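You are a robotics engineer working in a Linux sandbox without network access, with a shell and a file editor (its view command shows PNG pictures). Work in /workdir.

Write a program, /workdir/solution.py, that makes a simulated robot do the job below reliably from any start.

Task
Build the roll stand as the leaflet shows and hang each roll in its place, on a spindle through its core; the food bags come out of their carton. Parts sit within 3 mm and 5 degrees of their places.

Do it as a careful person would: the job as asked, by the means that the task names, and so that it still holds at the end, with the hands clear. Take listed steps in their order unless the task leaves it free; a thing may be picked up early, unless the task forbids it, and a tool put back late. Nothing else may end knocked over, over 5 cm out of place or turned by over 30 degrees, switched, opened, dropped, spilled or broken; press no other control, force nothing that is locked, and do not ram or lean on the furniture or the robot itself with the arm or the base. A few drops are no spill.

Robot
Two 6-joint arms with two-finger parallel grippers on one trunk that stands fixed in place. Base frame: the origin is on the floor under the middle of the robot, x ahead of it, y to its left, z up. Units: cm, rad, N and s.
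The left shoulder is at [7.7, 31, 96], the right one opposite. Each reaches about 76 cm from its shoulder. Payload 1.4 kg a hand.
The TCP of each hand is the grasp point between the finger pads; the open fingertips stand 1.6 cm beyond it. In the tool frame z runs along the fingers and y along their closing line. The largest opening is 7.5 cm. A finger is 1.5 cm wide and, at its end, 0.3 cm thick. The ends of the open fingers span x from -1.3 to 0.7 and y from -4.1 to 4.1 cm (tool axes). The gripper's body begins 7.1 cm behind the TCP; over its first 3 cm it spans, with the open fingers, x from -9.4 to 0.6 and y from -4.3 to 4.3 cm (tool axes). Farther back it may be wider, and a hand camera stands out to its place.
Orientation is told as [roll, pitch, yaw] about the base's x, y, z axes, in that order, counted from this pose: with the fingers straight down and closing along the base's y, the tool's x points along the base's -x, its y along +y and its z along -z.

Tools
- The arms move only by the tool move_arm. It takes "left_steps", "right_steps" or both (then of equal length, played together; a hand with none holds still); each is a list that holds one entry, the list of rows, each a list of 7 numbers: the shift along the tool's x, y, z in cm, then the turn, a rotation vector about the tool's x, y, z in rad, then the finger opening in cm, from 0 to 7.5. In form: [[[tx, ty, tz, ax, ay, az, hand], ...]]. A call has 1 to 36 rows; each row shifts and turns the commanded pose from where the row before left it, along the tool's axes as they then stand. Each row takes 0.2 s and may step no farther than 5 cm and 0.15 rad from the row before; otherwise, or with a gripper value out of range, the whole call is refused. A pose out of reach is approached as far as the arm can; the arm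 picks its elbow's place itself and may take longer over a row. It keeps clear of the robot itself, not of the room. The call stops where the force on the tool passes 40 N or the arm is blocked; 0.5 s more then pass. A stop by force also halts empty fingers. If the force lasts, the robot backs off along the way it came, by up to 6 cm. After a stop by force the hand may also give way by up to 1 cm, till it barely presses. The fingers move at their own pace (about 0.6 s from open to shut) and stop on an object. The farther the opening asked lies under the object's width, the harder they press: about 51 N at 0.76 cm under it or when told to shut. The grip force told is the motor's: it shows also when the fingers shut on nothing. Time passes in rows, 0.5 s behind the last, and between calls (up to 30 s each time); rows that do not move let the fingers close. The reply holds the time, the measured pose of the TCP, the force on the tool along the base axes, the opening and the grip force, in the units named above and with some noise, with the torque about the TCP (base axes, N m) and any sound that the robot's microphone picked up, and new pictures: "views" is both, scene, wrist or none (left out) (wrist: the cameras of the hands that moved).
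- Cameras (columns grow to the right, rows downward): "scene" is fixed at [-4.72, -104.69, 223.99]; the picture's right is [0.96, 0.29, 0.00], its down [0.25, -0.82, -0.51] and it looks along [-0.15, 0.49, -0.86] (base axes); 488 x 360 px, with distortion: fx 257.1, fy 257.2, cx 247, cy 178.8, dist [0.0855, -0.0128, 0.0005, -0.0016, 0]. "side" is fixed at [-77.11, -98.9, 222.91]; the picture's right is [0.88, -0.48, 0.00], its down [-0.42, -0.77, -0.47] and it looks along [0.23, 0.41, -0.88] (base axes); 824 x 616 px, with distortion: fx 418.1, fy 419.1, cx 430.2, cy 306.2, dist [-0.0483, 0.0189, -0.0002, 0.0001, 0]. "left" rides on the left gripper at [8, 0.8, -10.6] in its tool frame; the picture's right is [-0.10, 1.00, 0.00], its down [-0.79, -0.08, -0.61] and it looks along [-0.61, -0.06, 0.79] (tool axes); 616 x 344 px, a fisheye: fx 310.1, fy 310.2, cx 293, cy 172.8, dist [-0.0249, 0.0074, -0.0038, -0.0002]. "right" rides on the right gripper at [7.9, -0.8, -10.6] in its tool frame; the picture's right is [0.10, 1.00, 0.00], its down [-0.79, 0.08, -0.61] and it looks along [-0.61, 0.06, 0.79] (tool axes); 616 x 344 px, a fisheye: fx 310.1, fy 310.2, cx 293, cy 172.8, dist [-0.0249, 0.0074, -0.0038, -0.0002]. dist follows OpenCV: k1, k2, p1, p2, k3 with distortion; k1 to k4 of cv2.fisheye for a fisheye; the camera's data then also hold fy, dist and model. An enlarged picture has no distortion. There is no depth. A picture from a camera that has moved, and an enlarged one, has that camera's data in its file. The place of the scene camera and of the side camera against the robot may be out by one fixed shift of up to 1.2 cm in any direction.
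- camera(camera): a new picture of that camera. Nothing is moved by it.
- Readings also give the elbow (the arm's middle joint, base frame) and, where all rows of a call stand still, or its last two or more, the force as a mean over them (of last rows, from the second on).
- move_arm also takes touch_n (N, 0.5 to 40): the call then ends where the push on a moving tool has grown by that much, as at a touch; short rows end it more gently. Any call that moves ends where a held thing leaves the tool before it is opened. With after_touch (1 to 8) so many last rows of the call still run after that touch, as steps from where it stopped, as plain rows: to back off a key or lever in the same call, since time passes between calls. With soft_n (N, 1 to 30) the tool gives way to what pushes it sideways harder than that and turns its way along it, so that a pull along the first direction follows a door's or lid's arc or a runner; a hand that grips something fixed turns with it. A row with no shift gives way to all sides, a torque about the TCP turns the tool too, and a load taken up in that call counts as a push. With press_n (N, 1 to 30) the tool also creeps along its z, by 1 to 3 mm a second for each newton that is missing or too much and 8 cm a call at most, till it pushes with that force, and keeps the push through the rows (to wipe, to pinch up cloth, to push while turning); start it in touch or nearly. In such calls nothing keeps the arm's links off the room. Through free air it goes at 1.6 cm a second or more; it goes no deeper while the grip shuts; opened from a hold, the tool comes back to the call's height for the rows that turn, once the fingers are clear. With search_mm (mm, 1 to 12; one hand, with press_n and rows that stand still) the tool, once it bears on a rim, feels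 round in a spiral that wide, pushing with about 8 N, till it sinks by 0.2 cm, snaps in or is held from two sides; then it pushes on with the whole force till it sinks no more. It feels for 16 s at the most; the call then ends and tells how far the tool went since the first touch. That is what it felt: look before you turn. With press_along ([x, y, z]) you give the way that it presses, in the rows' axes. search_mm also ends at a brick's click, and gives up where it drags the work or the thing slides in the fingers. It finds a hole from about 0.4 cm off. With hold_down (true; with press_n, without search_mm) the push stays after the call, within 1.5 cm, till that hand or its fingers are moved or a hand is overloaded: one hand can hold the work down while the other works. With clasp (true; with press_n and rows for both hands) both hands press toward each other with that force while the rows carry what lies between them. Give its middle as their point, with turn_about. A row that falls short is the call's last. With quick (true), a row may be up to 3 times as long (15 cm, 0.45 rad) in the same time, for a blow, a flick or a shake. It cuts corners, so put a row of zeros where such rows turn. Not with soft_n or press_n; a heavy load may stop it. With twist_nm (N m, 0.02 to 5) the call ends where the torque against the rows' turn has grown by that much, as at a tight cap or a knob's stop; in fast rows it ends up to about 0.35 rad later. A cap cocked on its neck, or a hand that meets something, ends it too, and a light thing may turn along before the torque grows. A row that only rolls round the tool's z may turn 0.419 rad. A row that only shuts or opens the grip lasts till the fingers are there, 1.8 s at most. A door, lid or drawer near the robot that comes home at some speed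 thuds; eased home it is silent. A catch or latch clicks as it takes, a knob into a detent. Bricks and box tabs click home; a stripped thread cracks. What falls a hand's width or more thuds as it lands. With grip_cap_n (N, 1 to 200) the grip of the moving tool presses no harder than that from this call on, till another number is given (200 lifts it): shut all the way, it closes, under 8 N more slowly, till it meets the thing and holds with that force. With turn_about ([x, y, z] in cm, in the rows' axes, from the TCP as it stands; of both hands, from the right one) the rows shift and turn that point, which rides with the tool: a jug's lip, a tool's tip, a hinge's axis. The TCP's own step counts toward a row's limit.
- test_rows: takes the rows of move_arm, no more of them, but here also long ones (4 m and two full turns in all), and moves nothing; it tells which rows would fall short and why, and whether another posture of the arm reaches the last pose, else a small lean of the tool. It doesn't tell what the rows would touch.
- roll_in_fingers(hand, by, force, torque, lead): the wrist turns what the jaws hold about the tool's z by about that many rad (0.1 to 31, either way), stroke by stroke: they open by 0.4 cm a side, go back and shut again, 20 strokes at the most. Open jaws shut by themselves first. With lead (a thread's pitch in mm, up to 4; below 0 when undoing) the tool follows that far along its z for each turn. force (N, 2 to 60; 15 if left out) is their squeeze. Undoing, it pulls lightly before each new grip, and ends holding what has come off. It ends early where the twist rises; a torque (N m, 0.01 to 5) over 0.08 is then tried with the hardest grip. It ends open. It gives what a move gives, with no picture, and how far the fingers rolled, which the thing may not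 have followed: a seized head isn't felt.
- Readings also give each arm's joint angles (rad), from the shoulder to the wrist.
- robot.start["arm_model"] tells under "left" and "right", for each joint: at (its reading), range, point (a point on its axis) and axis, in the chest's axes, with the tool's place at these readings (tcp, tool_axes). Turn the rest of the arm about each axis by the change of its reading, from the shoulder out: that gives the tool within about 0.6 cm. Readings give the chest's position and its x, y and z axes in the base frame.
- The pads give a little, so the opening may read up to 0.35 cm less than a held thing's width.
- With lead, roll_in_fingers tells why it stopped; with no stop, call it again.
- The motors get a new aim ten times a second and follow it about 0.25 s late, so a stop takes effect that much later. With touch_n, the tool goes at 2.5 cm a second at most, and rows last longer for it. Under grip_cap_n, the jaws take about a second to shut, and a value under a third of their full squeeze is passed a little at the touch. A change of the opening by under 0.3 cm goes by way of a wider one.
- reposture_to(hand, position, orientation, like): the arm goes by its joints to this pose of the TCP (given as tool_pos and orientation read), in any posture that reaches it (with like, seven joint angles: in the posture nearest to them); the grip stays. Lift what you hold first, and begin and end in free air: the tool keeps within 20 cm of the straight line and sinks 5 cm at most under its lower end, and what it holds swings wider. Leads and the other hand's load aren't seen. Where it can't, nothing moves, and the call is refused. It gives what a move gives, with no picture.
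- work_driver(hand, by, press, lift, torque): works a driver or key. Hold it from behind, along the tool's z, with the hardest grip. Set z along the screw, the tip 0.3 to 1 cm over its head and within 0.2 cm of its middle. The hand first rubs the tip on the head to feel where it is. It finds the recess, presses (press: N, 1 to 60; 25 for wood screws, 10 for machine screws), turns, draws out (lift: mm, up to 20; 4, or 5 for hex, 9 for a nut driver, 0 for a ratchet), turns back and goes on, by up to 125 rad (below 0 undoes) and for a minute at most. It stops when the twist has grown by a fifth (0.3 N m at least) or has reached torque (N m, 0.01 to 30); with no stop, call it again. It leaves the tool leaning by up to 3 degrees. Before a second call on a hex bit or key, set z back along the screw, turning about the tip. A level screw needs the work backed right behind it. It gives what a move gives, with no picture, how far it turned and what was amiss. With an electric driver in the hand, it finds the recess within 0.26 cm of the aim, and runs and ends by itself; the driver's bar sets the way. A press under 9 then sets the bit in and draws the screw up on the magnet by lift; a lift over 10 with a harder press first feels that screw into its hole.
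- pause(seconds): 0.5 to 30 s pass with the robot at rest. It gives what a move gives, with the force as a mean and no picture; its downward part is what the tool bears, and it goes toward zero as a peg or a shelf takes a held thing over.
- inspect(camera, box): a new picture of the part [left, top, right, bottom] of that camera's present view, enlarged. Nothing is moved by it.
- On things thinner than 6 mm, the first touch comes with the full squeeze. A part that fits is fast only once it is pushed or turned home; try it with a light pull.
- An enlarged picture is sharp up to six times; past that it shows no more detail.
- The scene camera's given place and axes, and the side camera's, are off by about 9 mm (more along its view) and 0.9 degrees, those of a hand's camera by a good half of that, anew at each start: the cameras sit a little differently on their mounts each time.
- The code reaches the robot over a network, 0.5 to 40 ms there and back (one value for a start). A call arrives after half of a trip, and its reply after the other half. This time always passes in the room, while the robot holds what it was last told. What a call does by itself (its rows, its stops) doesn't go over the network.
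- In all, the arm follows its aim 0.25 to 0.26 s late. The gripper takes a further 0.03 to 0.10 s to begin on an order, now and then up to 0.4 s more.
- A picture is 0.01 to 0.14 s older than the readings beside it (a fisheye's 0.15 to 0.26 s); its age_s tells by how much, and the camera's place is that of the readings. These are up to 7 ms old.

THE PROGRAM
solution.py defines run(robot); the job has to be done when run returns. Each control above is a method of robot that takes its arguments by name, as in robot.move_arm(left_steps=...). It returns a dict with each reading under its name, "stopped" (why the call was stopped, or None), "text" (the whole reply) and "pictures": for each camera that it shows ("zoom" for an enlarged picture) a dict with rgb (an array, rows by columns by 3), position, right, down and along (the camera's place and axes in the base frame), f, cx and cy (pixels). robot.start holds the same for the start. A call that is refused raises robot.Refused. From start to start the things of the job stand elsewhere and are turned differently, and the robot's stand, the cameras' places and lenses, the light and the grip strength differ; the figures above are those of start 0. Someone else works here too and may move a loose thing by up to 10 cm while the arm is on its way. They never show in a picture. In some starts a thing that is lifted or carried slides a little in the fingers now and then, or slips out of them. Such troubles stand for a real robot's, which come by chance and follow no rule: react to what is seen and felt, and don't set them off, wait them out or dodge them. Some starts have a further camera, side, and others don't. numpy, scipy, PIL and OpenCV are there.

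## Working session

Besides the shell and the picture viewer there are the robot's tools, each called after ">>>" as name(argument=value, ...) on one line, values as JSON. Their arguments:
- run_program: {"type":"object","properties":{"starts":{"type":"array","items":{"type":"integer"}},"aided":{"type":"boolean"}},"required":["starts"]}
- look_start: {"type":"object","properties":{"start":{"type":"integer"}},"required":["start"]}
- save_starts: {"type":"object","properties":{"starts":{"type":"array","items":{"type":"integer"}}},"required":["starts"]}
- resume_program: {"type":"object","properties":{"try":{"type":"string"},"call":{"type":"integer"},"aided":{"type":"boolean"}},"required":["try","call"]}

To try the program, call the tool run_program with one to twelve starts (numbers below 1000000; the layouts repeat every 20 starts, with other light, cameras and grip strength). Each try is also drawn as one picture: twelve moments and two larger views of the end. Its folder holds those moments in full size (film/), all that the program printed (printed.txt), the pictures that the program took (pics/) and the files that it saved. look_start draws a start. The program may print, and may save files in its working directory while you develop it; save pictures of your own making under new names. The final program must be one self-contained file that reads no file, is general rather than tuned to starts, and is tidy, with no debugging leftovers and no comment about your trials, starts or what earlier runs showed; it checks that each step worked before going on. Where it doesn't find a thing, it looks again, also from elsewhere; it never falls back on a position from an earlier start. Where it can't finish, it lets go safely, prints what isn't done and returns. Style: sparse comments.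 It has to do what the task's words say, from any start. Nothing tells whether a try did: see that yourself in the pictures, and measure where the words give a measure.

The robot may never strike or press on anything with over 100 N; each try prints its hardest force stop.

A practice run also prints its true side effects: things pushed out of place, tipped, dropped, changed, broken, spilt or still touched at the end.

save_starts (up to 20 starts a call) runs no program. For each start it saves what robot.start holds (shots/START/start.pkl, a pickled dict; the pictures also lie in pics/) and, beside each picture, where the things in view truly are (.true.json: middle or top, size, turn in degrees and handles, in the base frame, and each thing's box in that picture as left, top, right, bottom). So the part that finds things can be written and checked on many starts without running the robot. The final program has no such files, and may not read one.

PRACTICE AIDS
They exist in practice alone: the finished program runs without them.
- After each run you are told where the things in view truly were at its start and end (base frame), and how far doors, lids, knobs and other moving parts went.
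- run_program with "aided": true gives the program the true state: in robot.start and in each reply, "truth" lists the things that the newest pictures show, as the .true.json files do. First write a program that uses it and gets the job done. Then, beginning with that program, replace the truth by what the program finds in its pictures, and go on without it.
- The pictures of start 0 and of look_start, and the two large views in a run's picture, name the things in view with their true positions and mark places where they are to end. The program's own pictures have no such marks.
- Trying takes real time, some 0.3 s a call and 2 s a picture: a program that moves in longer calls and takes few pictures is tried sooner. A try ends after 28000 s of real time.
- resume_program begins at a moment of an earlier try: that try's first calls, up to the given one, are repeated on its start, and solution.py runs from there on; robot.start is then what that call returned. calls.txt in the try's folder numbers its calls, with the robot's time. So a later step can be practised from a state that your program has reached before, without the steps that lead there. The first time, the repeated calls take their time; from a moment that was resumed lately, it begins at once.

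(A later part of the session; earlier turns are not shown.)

```bash
cd /workdir && cat src/c_vision.py
```

```text
# ---------------------------------------------------------------- seeing

# log(R/G) and log(B/G) of each colour: its middle, the half-length of its streak and its width.
CHROMA = {GREEN: ((-0.28, -0.135), (0.07, 0.04), 0.07), WOOD: ((0.25, -0.53), (0.08, -0.22), 0.065),
          BROWN: ((0.39, -0.46), (0.08, -0.2), 0.075), BLUE: ((-0.27, 0.2), (0.08, -0.04), 0.08),
          GREY: ((0.0, -0.05), (0.01, -0.11), 0.07)}
# How well a colour seen (columns) stands for a colour expected (rows).
AKIN = np.array([[1, 0.02, 0.02, 0.1, 0.2, 0.5], [0.02, 1, 0.6, 0.02, 0.06, 0.3], [0.02, 0.6, 1, 0.02, 0.1, 0.4],
                 [0.1, 0.02, 0.02, 1, 0.3, 0.2], [0.25, 0.1, 0.1, 0.3, 1, 0.6], [0.2, 0.2, 0.2, 0.2, 0.8, 1],
                 [0.8, 0.6, 0.6, 0.8, 0.8, 0.8]], np.float32)


def camera_pose(picture):
    T = along(picture["position"])
    T[:3, :3] = Rotation.from_matrix(np.array([picture[k] for k in ("right", "down", "along")]).T).as_matrix()
    return T


def sample(image, uv):
    """The image's values at any array of pixel positions."""
    if image.ndim > 2 and image.shape[2] > 4:
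        return np.concatenate([sample(image[..., :4].copy(), uv), sample(image[..., 4:].copy(), uv)], -1)
    flat = np.asarray(uv, np.float32).reshape(-1, 2)
    padded = np.zeros((-(-max(len(flat), 1) // 1024) * 1024, 2), np.float32)
    padded[:len(flat)] = flat
    out = cv2.remap(image, padded.reshape(-1, 1024, 2), None, cv2.INTER_LINEAR, borderMode=cv2.BORDER_REPLICATE)
    return out.reshape(len(padded), -1)[:len(flat)].reshape(uv.shape[:-1] + image.shape[2:])


def chroma_of(rgb):
    return np.log((rgb[..., [0, 2]] + 4) / (rgb[..., 1:2] + 4))


def colour_odds(chroma, blur=0.0, sharpness=1.0):
    odds = []
    for middle, streak, width in CHROMA.values():
        d, streak = chroma - np.float32(middle), np.float32(streak)
        d = d - np.clip(d @ streak / (streak @ streak), -1, 1)[..., None] * streak
        odds.append((1 + (d ** 2).sum(-1) / (4 * ((width / sharpness) ** 2 + blur))) ** -4)
    return np.stack(odds, -1)


def white_balance(picture):
    """The gains of R, G and B that bring the picture's colours nearest to the known ones."""
    rgb = cv2.blur(picture["rgb"].astype(np.float32), (3, 3))[::8, ::8].reshape(-1, 3)
    chroma = chroma_of(rgb[(rgb.max(1) > 50) & (rgb.max(1) < 250)])
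    red, blue = climb(lambda d: np.log(colour_odds(chroma - d[:, None], 0, 1.6).sum(-1) + 0.01).sum(1), [0.4] * 2, 600, 3)
    return np.exp([-1.08 * red, 0, -1.08 * blue]).astype(np.float32)


class View:
    """One picture from a hand's camera, whole or enlarged."""

    def __init__(self, picture, camera, gains):
        self.camera, self.blockers = camera, []
        self.dist = picture["dist"] if picture.get("model") == "fisheye" else None
        self.focal = np.array([picture["f"], picture.get("fy", picture["f"])])
        self.centre = np.array([picture["cx"], picture["cy"]]) - 0.5
        self.rgb = cv2.GaussianBlur(picture["rgb"] * gains, (0, 0), 0.7)
        self.size = np.array(self.rgb.shape[1::-1])
        odds = colour_odds(chroma_of(self.rgb), (2.0 / (self.rgb[..., 1] + 4)) ** 2)
        odds /= odds.sum(-1, keepdims=True)
        dark = np.clip((38 - self.rgb.max(-1, keepdims=True)) / 24, 0, 1)
        dark = dark * np.maximum(odds[..., GREY:], dark ** 2)
        self.colours = np.concatenate([odds * (1 - dark), dark], -1).astype(np.float32)
        self.akin = self.colours @ AKIN.T

    @property
    def pose(self):
        return self.camera.pose

    def frozen(self, moving):
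        """A copy that stays good after the hands have gone on."""
        view = copy.copy(self)
        view.camera = Part("camera", None, self.pose)
        view.blockers = [Part(part.name, part.shape, part.pose) for part in moving]
        return view

    def warp(self, angle):
        a2 = angle ** 2
        return angle * (1 + a2 * (self.dist[0] + a2 * (self.dist[1] + a2 * (self.dist[2] + a2 * self.dist[3]))))

    def pixels(self, p):
        """Where points, given in the camera's axes, show."""
        if self.dist is None:
            return self.centre + self.focal * p[..., :2] / np.maximum(p[..., 2:], 1e-3)
        r = np.maximum(np.hypot(p[..., :1], p[..., 1:2]), 1e-9)
        return self.centre + self.focal * p[..., :2] * self.warp(np.minimum(np.arctan2(r, p[..., 2:]), 1.4)) / r

    def rays(self, uv):
        m = (uv - self.centre) / self.focal
        if self.dist is None:
            return unit(np.concatenate([m, np.ones_like(m[..., :1])], -1))
        table = np.linspace(0, 1.4, 200)
        angle = np.interp(np.linalg.norm(m, axis=-1, keepdims=True), self.warp(table), table)
        return np.concatenate([unit(m) * np.sin(angle), np.cos(angle)], -1)

    def shows(self, p, margin=4):
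        uv = self.pixels(p)
        return ((uv >= margin) & (uv < self.size - 1 - margin)).all(-1) & (unit(p)[..., 2] > 0.48)

    def grid(self, step):
        """Pixel positions all over the picture."""
        return np.stack(np.meshgrid(*(np.arange(step / 2 - 0.5, n, step) for n in self.size)), -1)


def cast(eye, rays, parts):
    """For rays from a camera at pose eye: the distance, part, colour and normal of what each meets."""
    depth, which = np.full(len(rays), np.inf), np.full(len(rays), -1)
    colour, normal = np.full(len(rays), OTHER), np.tile(Z, (len(rays), 1))
    for k, part in enumerate(parts):
        pose = part.pose
        M = inv(pose) @ eye
        index, t, c, n = part.shape.cast(M[:3, 3], rays @ M[:3, :3].T)
        nearer = t < depth[index]
        index = index[nearer]
        depth[index], which[index], colour[index], normal[index] = t[nearer], k, c[nearer], n[nearer] @ pose[:3, :3].T
    return depth, which, colour, normal


def in_sight(eye, points, parts):
    """Which points, given in the camera's axes, nothing hides."""
    return cast(eye, unit(points), parts)[0] > np.linalg.norm(points, axis=1) - 1.0


def outline(view, parts, wanted):
    """The marks of the wanted parts that should show as clean edges, and what lies to each side of them."""
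    eye, found, parts = view.pose, [], parts + view.blockers
    for k, part in enumerate(parts):
        if part in wanted:
            M = inv(eye) @ part.pose
            points, tangents = part.shape.marks(inv(M)[:3, 3])
            found.append(np.c_[apply(M, points), tangents @ M[:3, :3].T, np.full(len(points), k), tangents[:, 0]])
    found = np.vstack(found)
    found = found[view.shows(found[:, :3], 6)]
    p, owner = found[:, :3], found[:, 6].astype(int)
    uv = view.pixels(p)
    slope = np.stack([view.pixels(p + 1e-3 * axis) - uv for axis in np.eye(3)], -1) * 1e3
    normal = unit(np.einsum("nij,nj->ni", slope, found[:, 3:6])) @ [[0, 1], [-1, 0]]
    cells = np.c_[(uv / 4).round(), (2 * np.abs(normal[:, 0])).round(), owner]
    rays = view.rays(uv[:, None] + normal[:, None] * np.array([-3.2, -0.9, 0.9, 3.2])[:, None])
    depth, which, colour, facing = (a.reshape(len(p), 4, *a.shape[1:]) for a in cast(eye, rays.reshape(-1, 3), parts))
    far = np.linalg.norm(p, axis=1)[:, None]
    bright = np.array([DARK not in part.shape.colours for part in parts])[owner, None]
    colour = np.where((colour == DARK) & bright & (depth > far + 4), OTHER, colour)
    own = (which[:, 1:3] == owner[:, None]) & (np.abs(depth[:, 1:3] - far) < 0.6 + far * 0.015)
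    keep = own.any(1) & (depth[:, 1:3] > far - 0.8 - far * 0.015).all(1)
    keep &= (colour[:, 0] == colour[:, 1]) & (colour[:, 2] == colour[:, 3])
    keep &= ((colour != DARK) | (which == owner[:, None])).all(1) & (colour != DARK).any(1)
    alike = np.einsum("nkd,nkd->nk", facing[:, :3], facing[:, 1:])
    round_side = np.array([isinstance(part.shape, Rod) for part in parts] + [False])[which[:, 1:3]]
    crease = ((alike[:, [0, 2]] > 0.95) | round_side).all(1) & ((alike[:, 1] < 0.8) | (which[:, 1] != which[:, 2]))
    keep = np.flatnonzero(keep & ((colour[:, 1] != colour[:, 2]) | crease))
    keep = keep[np.unique(cells[keep], axis=0, return_index=True)[1]]
    lit = np.where(round_side.any(1), 0, facing[:, 2, 2] - facing[:, 1, 2])
    lit = np.where((colour == DARK).any(1), np.where(colour[:, 1] == DARK, 1, -1), lit)
    pull = np.einsum("ni,nij->nj", normal, slope) @ eye[:3, :3].T
    return dict(point=apply(eye, p[keep]), pull=pull[keep], uv=uv[keep], normal=normal[keep], owner=owner[keep],
                sides=colour[keep, 1:3], lit=lit[keep], across=np.abs(found[keep, 7]) < 0.5)


def edges_near(view, marks, reach, count=4):
    """For each mark, the offsets (px) of the likeliest edges along its normal, and their merits."""
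    steps = np.arange(-reach - 4, reach + 4.1, 0.5)
    uv = marks["uv"][:, None] + marks["normal"][:, None] * steps[:, None]
    beside = marks["normal"][:, None, ::-1] * (1.2, -1.2)
    rgb = sum(sample(view.rgb, uv + k * beside) for k in (-1, 0, 1)) / 3
    rise = gaussian_filter1d(rgb, 1.2, axis=1, order=1) * 2
    light = rise.mean(-1)
    tint = np.linalg.norm(rise - light[..., None], axis=-1)
    rows = np.arange(len(uv))
    differ = ((marks["sides"][:, 0] != marks["sides"][:, 1]) & (marks["sides"].max(1) < DARK))[:, None]
    strength = np.hypot(light * np.where(differ, 0.45, 1), tint * np.where(differ, 2, 1))
    akin = sample(view.akin, uv)
    before, after = akin[rows, :, marks["sides"][:, 0]], akin[rows, :, marks["sides"][:, 1]]
    match = np.roll(before, 5, 1) * np.roll(after, -5, 1)
    swapped = np.roll(before, -5, 1) * np.roll(after, 5, 1)
    same = np.maximum(np.roll(before * after, 5, 1), np.roll(before * after, -5, 1))
    match = np.where(differ, np.maximum(match - 0.6 * np.maximum(swapped, same), 0.15 * match), 0.6 * match)
    match *= np.where(~differ & (light * marks["lit"][:, None] < 0) & (abs(marks["lit"]) > 0.4)[:, None], 0.3, 1)
    contrast = strength / (rgb.mean(-1) + 25)
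    left, right = np.roll(strength, 1, 1), np.roll(strength, -1, 1)
    merit = match * contrast ** 2 / (contrast ** 2 + 0.025 ** 2) * ((strength > left) & (strength >= right))
    merit[:, np.abs(steps) > reach] = 0
    place = steps + 0.25 * np.clip((right - left) / np.maximum(2 * strength - left - right, 1e-6), -1, 1)
    best = np.argsort(-merit * np.exp(-0.5 * (steps / reach) ** 2), axis=1)[:, :count]
    return place[rows[:, None], best], merit[rows[:, None], best]


def spread(*sigmas):
    """A covariance from the shifts' sigmas (cm) and the turns' (degrees)."""
    return np.diag(np.r_[sigmas[:3], np.radians(sigmas[3:])] ** 2)


def carried(cov, T):
    """A covariance of nudges to some frame, told for the frame that lies at T in it."""
    R = T[:3, :3].T
    A = np.block([[R, -R @ np.cross(np.eye(3), T[:3, 3])], [np.zeros((3, 3)), R]])
    return A @ cov @ A.T


class Fit:
    """Moves hands and parts, each within its covariance, till their edges lie on those in the views."""

    def __init__(self, views, parts, wanted, doubts):
        self.views, self.parts, self.wanted = views, parts, wanted
        self.movers = list(doubts)
        self.origins = [m.place.copy() for m in self.movers]
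        self.root = block_diag(*[np.linalg.cholesky(cov + 1e-10 * np.eye(6)) for cov in doubts.values()])
        self.state, self.cov = np.zeros(len(self.root)), np.eye(len(self.root))
        self.information = np.eye(len(self.root))
        for width, starts in ((2.2, 24), (1.6, 6), (1.0, 0), (0.7, 0)):
            if not self.measure(width):
                break
            self.step(width, starts)

    def measure(self, width):
        rows = []
        for number, view in enumerate(self.views):
            marks = outline(view, self.parts, self.wanted)
            if not len(marks["uv"]):
                continue
            J = np.zeros((len(marks["uv"]), len(self.state)))
            for k, mover in enumerate(self.movers):
                moved = np.array([part.rides(mover) for part in self.parts])[marks["owner"]]
                pose = mover.pose
                pull = marks["pull"] @ pose[:3, :3] * (moved - float(view.camera.rides(mover)))[:, None]
                J[:, 6 * k:6 * k + 6] = np.c_[pull, np.cross(apply(inv(pose), marks["point"]), pull)]
            J = J @ self.root
            doubt = np.sqrt(((J @ self.cov) * J).sum(1))
            reach = int(np.clip(3 * np.percentile(doubt, 97) + 2.5 * width, 4, 45))
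            found = edges_near(view, marks, reach, 3 if reach < 10 else 6)
            place, merit = (np.pad(a, ((0, 0), (0, 6 - a.shape[1]))) for a in found)
            noise = np.hypot(0.6, 0.025 * np.linalg.norm(marks["pull"], axis=1))
            rows.append((J, place, merit, noise, marks["owner"], np.full(len(J), number), marks["across"],
                         marks["sides"][:, 0] != marks["sides"][:, 1]))
        self.owner = np.zeros(0, int)
        if rows:
            self.J, place, self.merit, self.noise, self.owner, self.view, self.across, self.bold = (
                np.concatenate(a) for a in zip(*rows))
            self.place = place + (self.J @ self.state)[:, None]
            # Parts with few marks count for more, so that each is fitted in its own right.
            self.weight = np.minimum(1.0, 120 / np.bincount(self.owner)[self.owner]) ** 0.5
        return bool(rows)

    def settle(self, state, widths):
        """Expectation-maximisation from a state; returns its score, the state and its information."""
        for width in widths:
            sigma = self.noise * width / 0.6
            miss = self.place - (self.J @ state)[:, None]
            odds = self.merit * np.exp(-0.5 * (miss / sigma[:, None]) ** 2)
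            total = odds.sum(1) + 0.08
            weight = self.weight * (1 - 0.08 / total) / (2.0 * sigma) ** 2
            mean = (odds * miss).sum(1) / np.maximum(total - 0.08, 1e-9)
            information = np.eye(len(state)) + self.J.T @ (weight[:, None] * self.J)
            state = state + np.linalg.solve(information, self.J.T @ (weight * mean) - state)
        return 0.25 * self.weight @ np.log(total / 0.08) - 0.5 * state @ state, state, information

    def step(self, width, starts):
        root = np.linalg.cholesky(self.cov)
        doubt = np.percentile(np.linalg.norm(self.J @ root, axis=1), 90)
        widths = np.geomspace(max(width, 0.6 * doubt), width, 5)
        tries = [self.settle(self.state, np.r_[widths, width]), self.settle(self.state, [width] * 4)]
        if doubt > 1.2 * width:
            for _ in range(starts):
                tries.append(self.settle(self.state + 1.2 * root @ RANDOM.normal(size=len(root)), widths[1:]))
        for k in range(0, len(root), 6):
            for _ in range(starts // 4):
                kick = np.zeros(len(root))
                kick[k:k + 6] = 1.3 * RANDOM.normal(size=6)
                tries.append(self.settle(best_of(tries)[1] + root @ kick, [2 * width, width, width]))
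        _, self.state, self.information = best_of(tries)
        self.cov = np.linalg.inv(self.information) * 4 + (self.cov * 0.08 if starts else 0)
        for mover, origin, d in zip(self.movers, self.origins, (self.root @ self.state).reshape(-1, 6)):
            mover.place = nudge(origin, d)

    def undo(self, mover):
        mover.place = self.origins[self.movers.index(mover)]

    def support(self, parts, view=None, across=False, clear=0.08):
        """How many marks of these parts were looked for, and the share of them that lie on an edge."""
        mine = np.isin(self.owner, [self.parts.index(p) for p in parts])
        if mine.any():
            mine &= (self.across | (not across)) & (view is None or self.view == self.views.index(view))
        if not mine.any():
            return 0, 0.0
        miss = np.abs(self.place - (self.J @ self.state)[:, None])
        hit = ((miss < 2 * self.noise[:, None]) * np.minimum(1, self.merit / clear)).max(1)
        weight = np.where(self.bold, 1.0, 0.3)[mine]
        return int(mine.sum()), float(weight @ hit[mine] / weight.sum())

    def shows(self, part):
        """Whether a part's edges were found, those across its length too."""
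        (count, share), (ends, end_share) = self.support([part]), self.support([part], across=True)
        return count >= 8 and share > 0.55 and (end_share > 0.35 or ends < 5)

    def doubt(self, mover):
        """The covariance left, in the mover's own axes."""
        rows = self.root[6 * self.movers.index(mover):][:6]
        return rows @ np.linalg.solve(self.information, rows.T)
```

```bash
cd /workdir && cat src/d_hand.py src/e_cell.py
```

```text
# ---------------------------------------------------------------- hands

OPEN = 7.5
ARM_RADIUS = 4.5
BODY_SKIN = np.vstack([PALM.skin, CAMERA.skin])


def finger_skin(opening):
    half = np.asarray(opening)[..., None, None] / 2 * Y
    return np.concatenate([FINGERS[side].skin + side * half for side in (-1, 1)], -2)


class Hand:
    """An arm with its gripper and camera. Its true pose is its reading plus errors learnt from the pictures."""

    FRICTION = np.radians([0.12, 0.28, 0.16, 0.14, 0.14, 0.14])
    # Sigmas of the joints' offsets, their sag, the tool's offset, the shoulder's, and a rest that holds only nearby.
    ERRORS = np.r_[np.radians([0.6, 0.7, 0.8, 2.2, 2.2, 1.5, 0, 0.7, 0.7, 1.5, 2, 1]),
                   [0.3] * 3, [0.01] * 3, 1.2, 1.2, 0.5, 0.008, 0.008, 0.025, [0.09] * 3, [0.003] * 3]

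    def __init__(self, name, start):
        self.name, self.side = name, 1 if name == "left" else -1
        self.chain = Chain(start["arm_model"][name], np.array(start["chest position"]))
        self.mean, self.cov = np.zeros(30), np.eye(30)
        self.fingers = [Part("finger", FINGERS[side], np.eye(4), self) for side in (-1, 1)]
        self.body = self.fingers + [Part("palm", PALM, np.eye(4), self), Part("camera", CAMERA, np.eye(4), self)]
        lengths = np.linalg.norm(np.diff(self.chain.points[1:], axis=0), axis=1)
        self.links = [plain(OTHER, rings([(-3, ARM_RADIUS), (n + 3, ARM_RADIUS)], 8)) for n in lengths]
        self.held, self.girth, self.opening = None, 0.0, OPEN
        self.lag, self.drag, self.seen_at = np.zeros((3, 6))
        self.read(start)
        self.command = self.reading
        picture = start["pictures"][name]
        self.camera = Part("camera", None, inv(self.reading) @ camera_pose(picture), self)
        self.gains = white_balance(picture)
        self.lens = View(picture, self.camera, self.gains)

    def read(self, reply):
        self.reading = along(reply[self.name + "_tool_pos"])
        self.reading[:3, :3] = Rotation.from_euler("xyz", reply[self.name + "_orientation"]).as_matrix()
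        self.reading = self.reading @ FINGERS_DOWN
        self.q = self.chain.solve(self.reading)[0]
        self.width, self.force = reply[self.name + "_width"], np.array(reply[self.name + "_force"])
        for finger, side in zip(self.fingers, (-1, 1)):
            finger.place = shift(y=side * max(self.width, 0) / 2)
        self.place = self.pose_at(self.q)
        self.arm = self.arm_at(self.q)

    def arm_at(self, q):
        joints = self.chain.joints(q)[1]
        return [Part("arm", link, along(a) @ pointing(b - a)) for link, a, b in zip(self.links, joints[1:], joints[2:])]

    def ghost(self, pose):
        """The arm and the gripper as they will stand with the tool at this pose."""
        return self.arm_at(self.solve(pose)[0]) + [Part(part.name, part.shape, pose @ part.place) for part in self.body]

    @property
    def pose(self):
        return self.place

    def rides(self, other):
        return self is other

    def nearness(self, q):
        return np.exp(-np.linalg.norm(q - self.seen_at, axis=-1) / 0.6)

    def slopes(self, q):
        """How each unknown error moves the tool at these joint angles, in the tool's axes."""
        T, points, axes = self.chain.joints(q)
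        R, tcp = T[..., :3, :3], T[..., None, :3, 3]
        joints = np.concatenate([np.cross(axes, tcp - points) @ R, axes @ R], -1)
        load = (axes * np.cross((tcp + points[..., 5:, :]) / 2 - points, -Z)).sum(-1, keepdims=True) / 40
        shoulder = np.block([[R, 0 * R], [np.cross(np.eye(3), tcp - points[..., :1, :]) @ R, R]])
        tool = np.broadcast_to(np.eye(6), joints.shape)
        rest = tool * self.nearness(q)[..., None, None]
        return np.concatenate([joints, joints * load, tool, shoulder, rest], -2) * self.ERRORS[:, None]

    def pose_at(self, q):
        return nudge(self.chain.pose(q), self.mean @ self.slopes(q))

    def solve(self, T):
        """Joint angles that truly bring the tool to these poses, and the room left to the limits."""
        q, room = self.chain.solve(T)
        for _ in range(2):
            q, room = self.chain.solve(T @ inv(nudge(np.eye(4), self.mean @ self.slopes(q))))
        return q, room

    def reaches(self, *poses):
        """The least room over stacks of poses, element by element."""
        return np.min([self.solve(T)[1] for T in np.broadcast_arrays(*poses)], axis=0)

    def way_to(self, *poses):
        """Joint angles along straight lines from here through these poses."""
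        path, room = self.solve(line(self.pose, *poses))
        if room[1:].min() < min(room[0], 0) - 0.03:
            raise Trouble(f"the {self.name} hand cannot reach along its way")
        return np.vstack([self.q, path[1:]])

    def doubt(self):
        """The covariance of the tool's true pose, before a look."""
        keep = np.r_[np.ones(24), np.full(6, 0.9 * self.nearness(self.q))]
        self.mean, self.cov = self.mean * keep, self.cov * np.outer(keep, keep) + np.diag(1 - keep ** 2)
        self.seen_at = self.q
        self.place = self.pose_at(self.q)
        A = self.slopes(self.q)
        return A.T @ self.cov @ A

    def learn(self, cov):
        """Takes in that a look has put the tool at self.place, with this covariance."""
        A = self.slopes(self.q)
        before = A.T @ self.cov @ A
        gain = self.cov @ A @ inv(before)
        self.mean = self.mean + gain @ offset(self.pose_at(self.q), self.place)
        self.cov = self.cov - gain @ (before - cov) @ gain.T

    def shoulder(self):
        return self.chain.points[0] + (self.mean * self.ERRORS)[18:21]

    def bones(self, q):
        """Points along the arm's links."""
        points = self.chain.joints(q)[1]
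        shares = np.linspace(0.2, 1, 5)[:, None]
        links = [points[..., k:k + 1, :] * (1 - shares) + points[..., k + 1:k + 2, :] * shares for k in (1, 2)]
        return np.concatenate(links + [points[..., 4:, :]], -2)

    def rows(self, path, pace):
        """The poses to command along a path of joint angles, with friction and lag allowed for."""
        poses = self.chain.pose(path)
        steps = offset(poses[:-1], poses[1:])
        cost = np.maximum(np.linalg.norm(steps[:, :3], axis=1), 27 * np.linalg.norm(steps[:, 3:], axis=1)) / pace
        way = np.r_[0, np.cumsum(cost)]
        share = np.linspace(0, 1, int(1.25 * way[-1]) + 3)
        eased = way[-1] * (share - np.sin(2 * np.pi * share) / (8 * np.pi))
        q = np.stack([np.interp(eased, way, joint) for joint in path.T], -1)
        drags = []
        for step in np.diff(q, axis=0):
            self.drag = np.clip(self.drag + 4 * step, -self.FRICTION, self.FRICTION)
            drags.append(self.drag)
        q = q[1:] + self.lag + drags
        return self.chain.pose(np.clip(q, self.chain.limits[:, 0] + 0.004, self.chain.limits[:, 1] - 0.004))


# ---------------------------------------------------------------- moving

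FAR = 7.5
JOINT_LEVERS = np.array([45, 50, 35, 25, 22, 15])


def clearance(points, parts, radius=0.0, far=FAR):
    """For each set of balls of this radius, how far it stays from the parts, up to far."""
    gaps = np.full(len(points), far + radius)
    low, high = points.min(1) - gaps[:, None], points.max(1) + gaps[:, None]
    for part in parts:
        pose, shape = part.pose, part.shape
        corners = apply(pose, box(*np.c_[shape.low, shape.high].ravel()))
        rows = np.flatnonzero(((low < corners.max(0)) & (high > corners.min(0))).all(1))
        local = apply(inv(pose), points[rows])
        row, k = np.nonzero(np.maximum(shape.low - local, local - shape.high).max(2) < gaps[rows, None])
        for some in np.array_split(np.arange(len(row)), len(row) // 5000 + 1):
            np.minimum.at(gaps, rows[row[some]], shape.distance(local[row[some], k[some]]))
    return gaps - radius


class Cell:
    """The robot among the things that it knows of."""

    def __init__(self, robot):
        self.robot = robot
        self.hands = self.left, self.right = [Hand(name, robot.start) for name in ("left", "right")]
        self.board, self.trunk = Part("board", BOARD, np.eye(4)), Part("trunk", TRUNK, np.eye(4))
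        shapes = {"rack": RACK, "chocks": CHOCKS, "leaflet": LEAFLET, "table": TABLE, "wall": WALL}
        self.fixtures = [self.board, self.trunk] + [Part(*item, np.eye(4), self.board) for item in shapes.items()]
        self.things, self.missing = [], []

    def other(self, hand):
        return self.left if hand is self.right else self.right

    def limbs(self, *hands):
        """The parts of these arms, and what they carry."""
        return [p for hand in hands for p in hand.body + hand.arm + [t for t in self.things if t.rides(hand)]]

    def still(self):
        return self.fixtures + [t for t in self.things if not any(t.rides(hand) for hand in self.hands)]

    def call(self, control, **arguments):
        reply = getattr(self.robot, control)(**arguments)
        for hand in self.hands:
            hand.read(reply)
        return reply

    def send(self, hand, poses, **options):
        """Commands these poses in turn. Returns None, or why the arm did not get through them."""
        if apart(hand.command, poses[0], 30) > 4.4:
            poses = np.concatenate([line(hand.command, poses[0])[1:-1], poses])
        for some in np.array_split(poses, -(-len(poses) // 36)):
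            steps = offset(np.concatenate([hand.command[None], some[:-1]]), some)
            rows = np.c_[steps, np.full(len(steps), hand.opening)].tolist()
            reply = self.call("move_arm", **{hand.name + "_steps": [rows]}, **options)
            hand.command = some[-1]
            if reply["stopped"] or "as far as the arm can" in reply["text"]:
                hand.command = hand.reading
                return reply["stopped"] or "out of reach"
        return None

    def follow(self, hand, path, pace, free=True, **options):
        """Goes along joint angles. In free air, what the arm falls short by is added to later commands."""
        stopped = self.send(hand, hand.rows(path, pace), **options)
        if free and not stopped:
            hand.lag = np.clip(hand.lag + 0.7 * (path[-1] - hand.q), -0.06, 0.06)
        self.check_hold(hand)
        return stopped

    def check_hold(self, hand):
        if hand.held and hand.width < 0.5 * hand.girth:
            part, hand.held = hand.held, None
            self.forget(part)
            raise Trouble(f"the {part.name} slipped out of the {hand.name} hand")

    def forget(self, part):
        """The part, and what goes with it, is no longer where it was thought to be."""
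        part.put(part.pose, self.board)
        lost = [part] + [thing for thing in self.things if thing.rides(part) and thing is not part]
        self.things = [thing for thing in self.things if thing not in lost]
        self.missing += lost

    def contents(self, part):
        return [thing for thing in self.things if thing.holder is part]

    def reframe(self, rod, pose):
        """Gives a round part other axes, and leaves it and its contents where they are."""
        inside = [(thing, thing.pose) for thing in self.contents(rod)]
        rod.doubt = carried(rod.doubt, inv(rod.pose) @ pose)
        rod.put(pose, rod.holder)
        for thing, kept in inside:
            thing.put(kept, rod)

    def relax(self, hand):
        """Stops pressing on whatever the hand touches."""
        self.follow(hand, np.array([hand.q] * 2), 1.0, free=False)

    def slide(self, hand, *targets, pace=1.5, **options):
        """Goes along straight lines."""
        return self.follow(hand, hand.way_to(*targets), pace, **options)

    def settle(self, hand, target, within=0.15, lever=10.0, way=-Z):
        """Goes to a pose in free air till the readings agree. Each go has a run-up, so that friction acts alike."""
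        goal, before = hand.solve(np.array([target, along(-way) @ target]))[0]
        before = goal + np.copysign(np.maximum(abs(before - goal), hand.FRICTION), before - goal)
        for attempt in range(5):
            if apart(hand.pose, target, lever) < within * 1.15 ** attempt:
                return
            stopped = self.follow(hand, np.vstack([hand.way_to(hand.pose_at(before)), goal]), 0.8)
            if stopped:
                raise Trouble(f"the {hand.name} hand was stopped: {stopped}")

    def jaws(self, hand, opening, **options):
        hand.opening = float(np.clip(opening, 0, OPEN))
        self.send(hand, np.array([hand.command] * 3), **options)

    def skin(self, hand):
        """Points all over the gripper and its load, in the tool's axes."""
        loads = [apply(inv(hand.pose) @ t.pose, t.shape.skin) for t in self.things if t.rides(hand)]
        return np.vstack([finger_skin(hand.width), BODY_SKIN] + loads)

    def gaps(self, hand, q, skin=None, parts=None, far=FAR):
        """For each row of joint angles, how far arm and skin stay from the parts, up to far."""
        skin = self.skin(hand) if skin is None else skin
        parts = self.still() + self.limbs(self.other(hand)) if parts is None else parts
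        bones = clearance(hand.bones(q), [part for part in parts if part is not self.trunk], ARM_RADIUS, far)
        return np.minimum(clearance(apply(hand.pose_at(q), skin), parts, far=far), bones)

    def level(self, hand):
        """Whether something lies loose in the hand's load, so that it must not tilt."""
        return bool(hand.held and self.contents(hand.held))

    def route(self, hand, goal, margin):
        """A free path of joint angles to the goal, or None. It keeps the margin but for near its ends."""
        straight = self.level(hand)
        ends = np.array([hand.q, hand.solve(goal)[0]])
        slack = np.minimum(self.gaps(hand, ends) - 0.3, margin)
        share = np.clip(RANDOM.uniform(-0.4, 1.4, (160, 1)), 0, 1)
        if straight:
            between = nudge(hand.pose, share * offset(hand.pose, goal))
        else:
            between = hand.pose_at(ends[0] + share * (ends[1] - ends[0]) + RANDOM.normal(0, 0.12, (160, 6)))
        aside = RANDOM.uniform((-18, -16, -4), (10, 16, 24), (160, 3)) * RANDOM.uniform(0.2, 1, (160, 1))
        q, room = hand.solve(along(aside) @ between)
        nodes = np.vstack([ends, q[room > 0.02]])

        def leg(a, b):
            if straight:
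                path, room = hand.solve(line(hand.pose_at(a), hand.pose_at(b), step=2.0))
            else:
                path, room = np.linspace(a, b, int(np.linalg.norm((b - a) * JOINT_LEVERS) / 1.8) + 2), np.ones(3)
            away = np.linalg.norm((path[:, None] - ends) * JOINT_LEVERS, axis=2)
            need = np.minimum((slack + 0.1 * away).min(1), margin)
            return path if (room[1:-1] > 0).all() and (self.gaps(hand, path, far=margin + 0.1) >= need).all() else None

        legs = {(0, 1): leg(*ends)}
        if legs[0, 1] is not None:
            return legs[0, 1]
        nodes = np.vstack([ends, nodes[2:][self.gaps(hand, nodes[2:], far=margin + 0.1) > margin]])
        cost = cdist(nodes * JOINT_LEVERS, nodes * JOINT_LEVERS) + 4
        while len(legs) < 120:
            before = dijkstra(cost, indices=0, return_predecessors=True)[1]
            if before[1] < 0:
                break
            way = [1]
            while way[0]:
                way.insert(0, before[way[0]])
            for a, b in zip(way, way[1:]):
                if (a, b) not in legs:
                    legs[a, b] = leg(nodes[a], nodes[b])
                if legs[a, b] is None:
                    cost[a, b] = cost[b, a] = 0
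                    near = np.linalg.norm((nodes[:, None] - nodes[[a, b]]) * JOINT_LEVERS, axis=2) < 10
                    cost[np.ix_(*near.T)] *= 1.3
                    break
            else:
                return np.vstack([legs[pair] for pair in zip(way, way[1:])])
        return None

    def rise(self, hand, margin):
        """Takes the hand straight up out of a tight place, if that way is free."""
        poses = raised(hand.pose, np.arange(15.0))
        q, room = hand.solve(poses)
        gaps = self.gaps(hand, q, far=margin + 0.1)
        free = np.logical_and.accumulate((gaps > min(gaps[0], 0.7) - 0.35) & (room > min(room[0], 0) - 0.02))
        best = np.argmax(np.where(free, gaps, -np.inf))
        if gaps[best] > gaps[0] + 0.3:
            self.slide(hand, poses[best], touch_n=30)

    def go(self, hand, goal, margin=2.5):
        """Goes to a pose around whatever is in the way."""
        if hand.reaches(goal) < -0.01:
            raise Trouble(f"the {hand.name} hand cannot reach its goal")
        self.make_room(hand, goal[None])
        for share in (1.0, 0.8, 0.5, 0.3):
            path = self.route(hand, goal, margin * share)
            if path is not None:
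                stopped = self.follow(hand, path, 2.0 if self.level(hand) else 2.6 if hand.held else 3.6)
                if stopped:
                    raise Trouble(f"the {hand.name} hand was stopped: {stopped}")
                return
            self.rise(hand, margin)
            if not self.other(hand).held:
                self.park(self.other(hand))
        raise Trouble(f"no free way for the {hand.name} hand")

    def make_room(self, hand, poses):
        """Parks the other hand if it is empty and near these poses."""
        other = self.other(hand)
        if not other.held and self.gaps(hand, hand.solve(poses)[0], parts=self.limbs(other)).min() < 2.5:
            self.park(other)

    def park(self, hand):
        y, yaw, lean = grid(np.arange(26, 50, 4.0), (-0.4, 0, 0.4), (0, 0.25))
        poses = flat_pose(26, hand.side * y, 104, yaw) @ turn(Y, -lean) @ FINGERS_DOWN
        q, room = hand.solve(poses)
        goal = poses[np.argmax(np.minimum(self.gaps(hand, q), 5) + 0.1 * y - abs(yaw) - lean - 99 * (room < 0.04))]
        if apart(hand.pose, goal) < 3:
            return
        for margin in (3.0, 2.0, 1.5, 1.0):
            path = self.route(hand, goal, margin)
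            if path is not None and not self.follow(hand, path, 3.0):
                return
            self.rise(hand, 3.0)
        raise Trouble(f"the {hand.name} hand cannot get out of the way")
```

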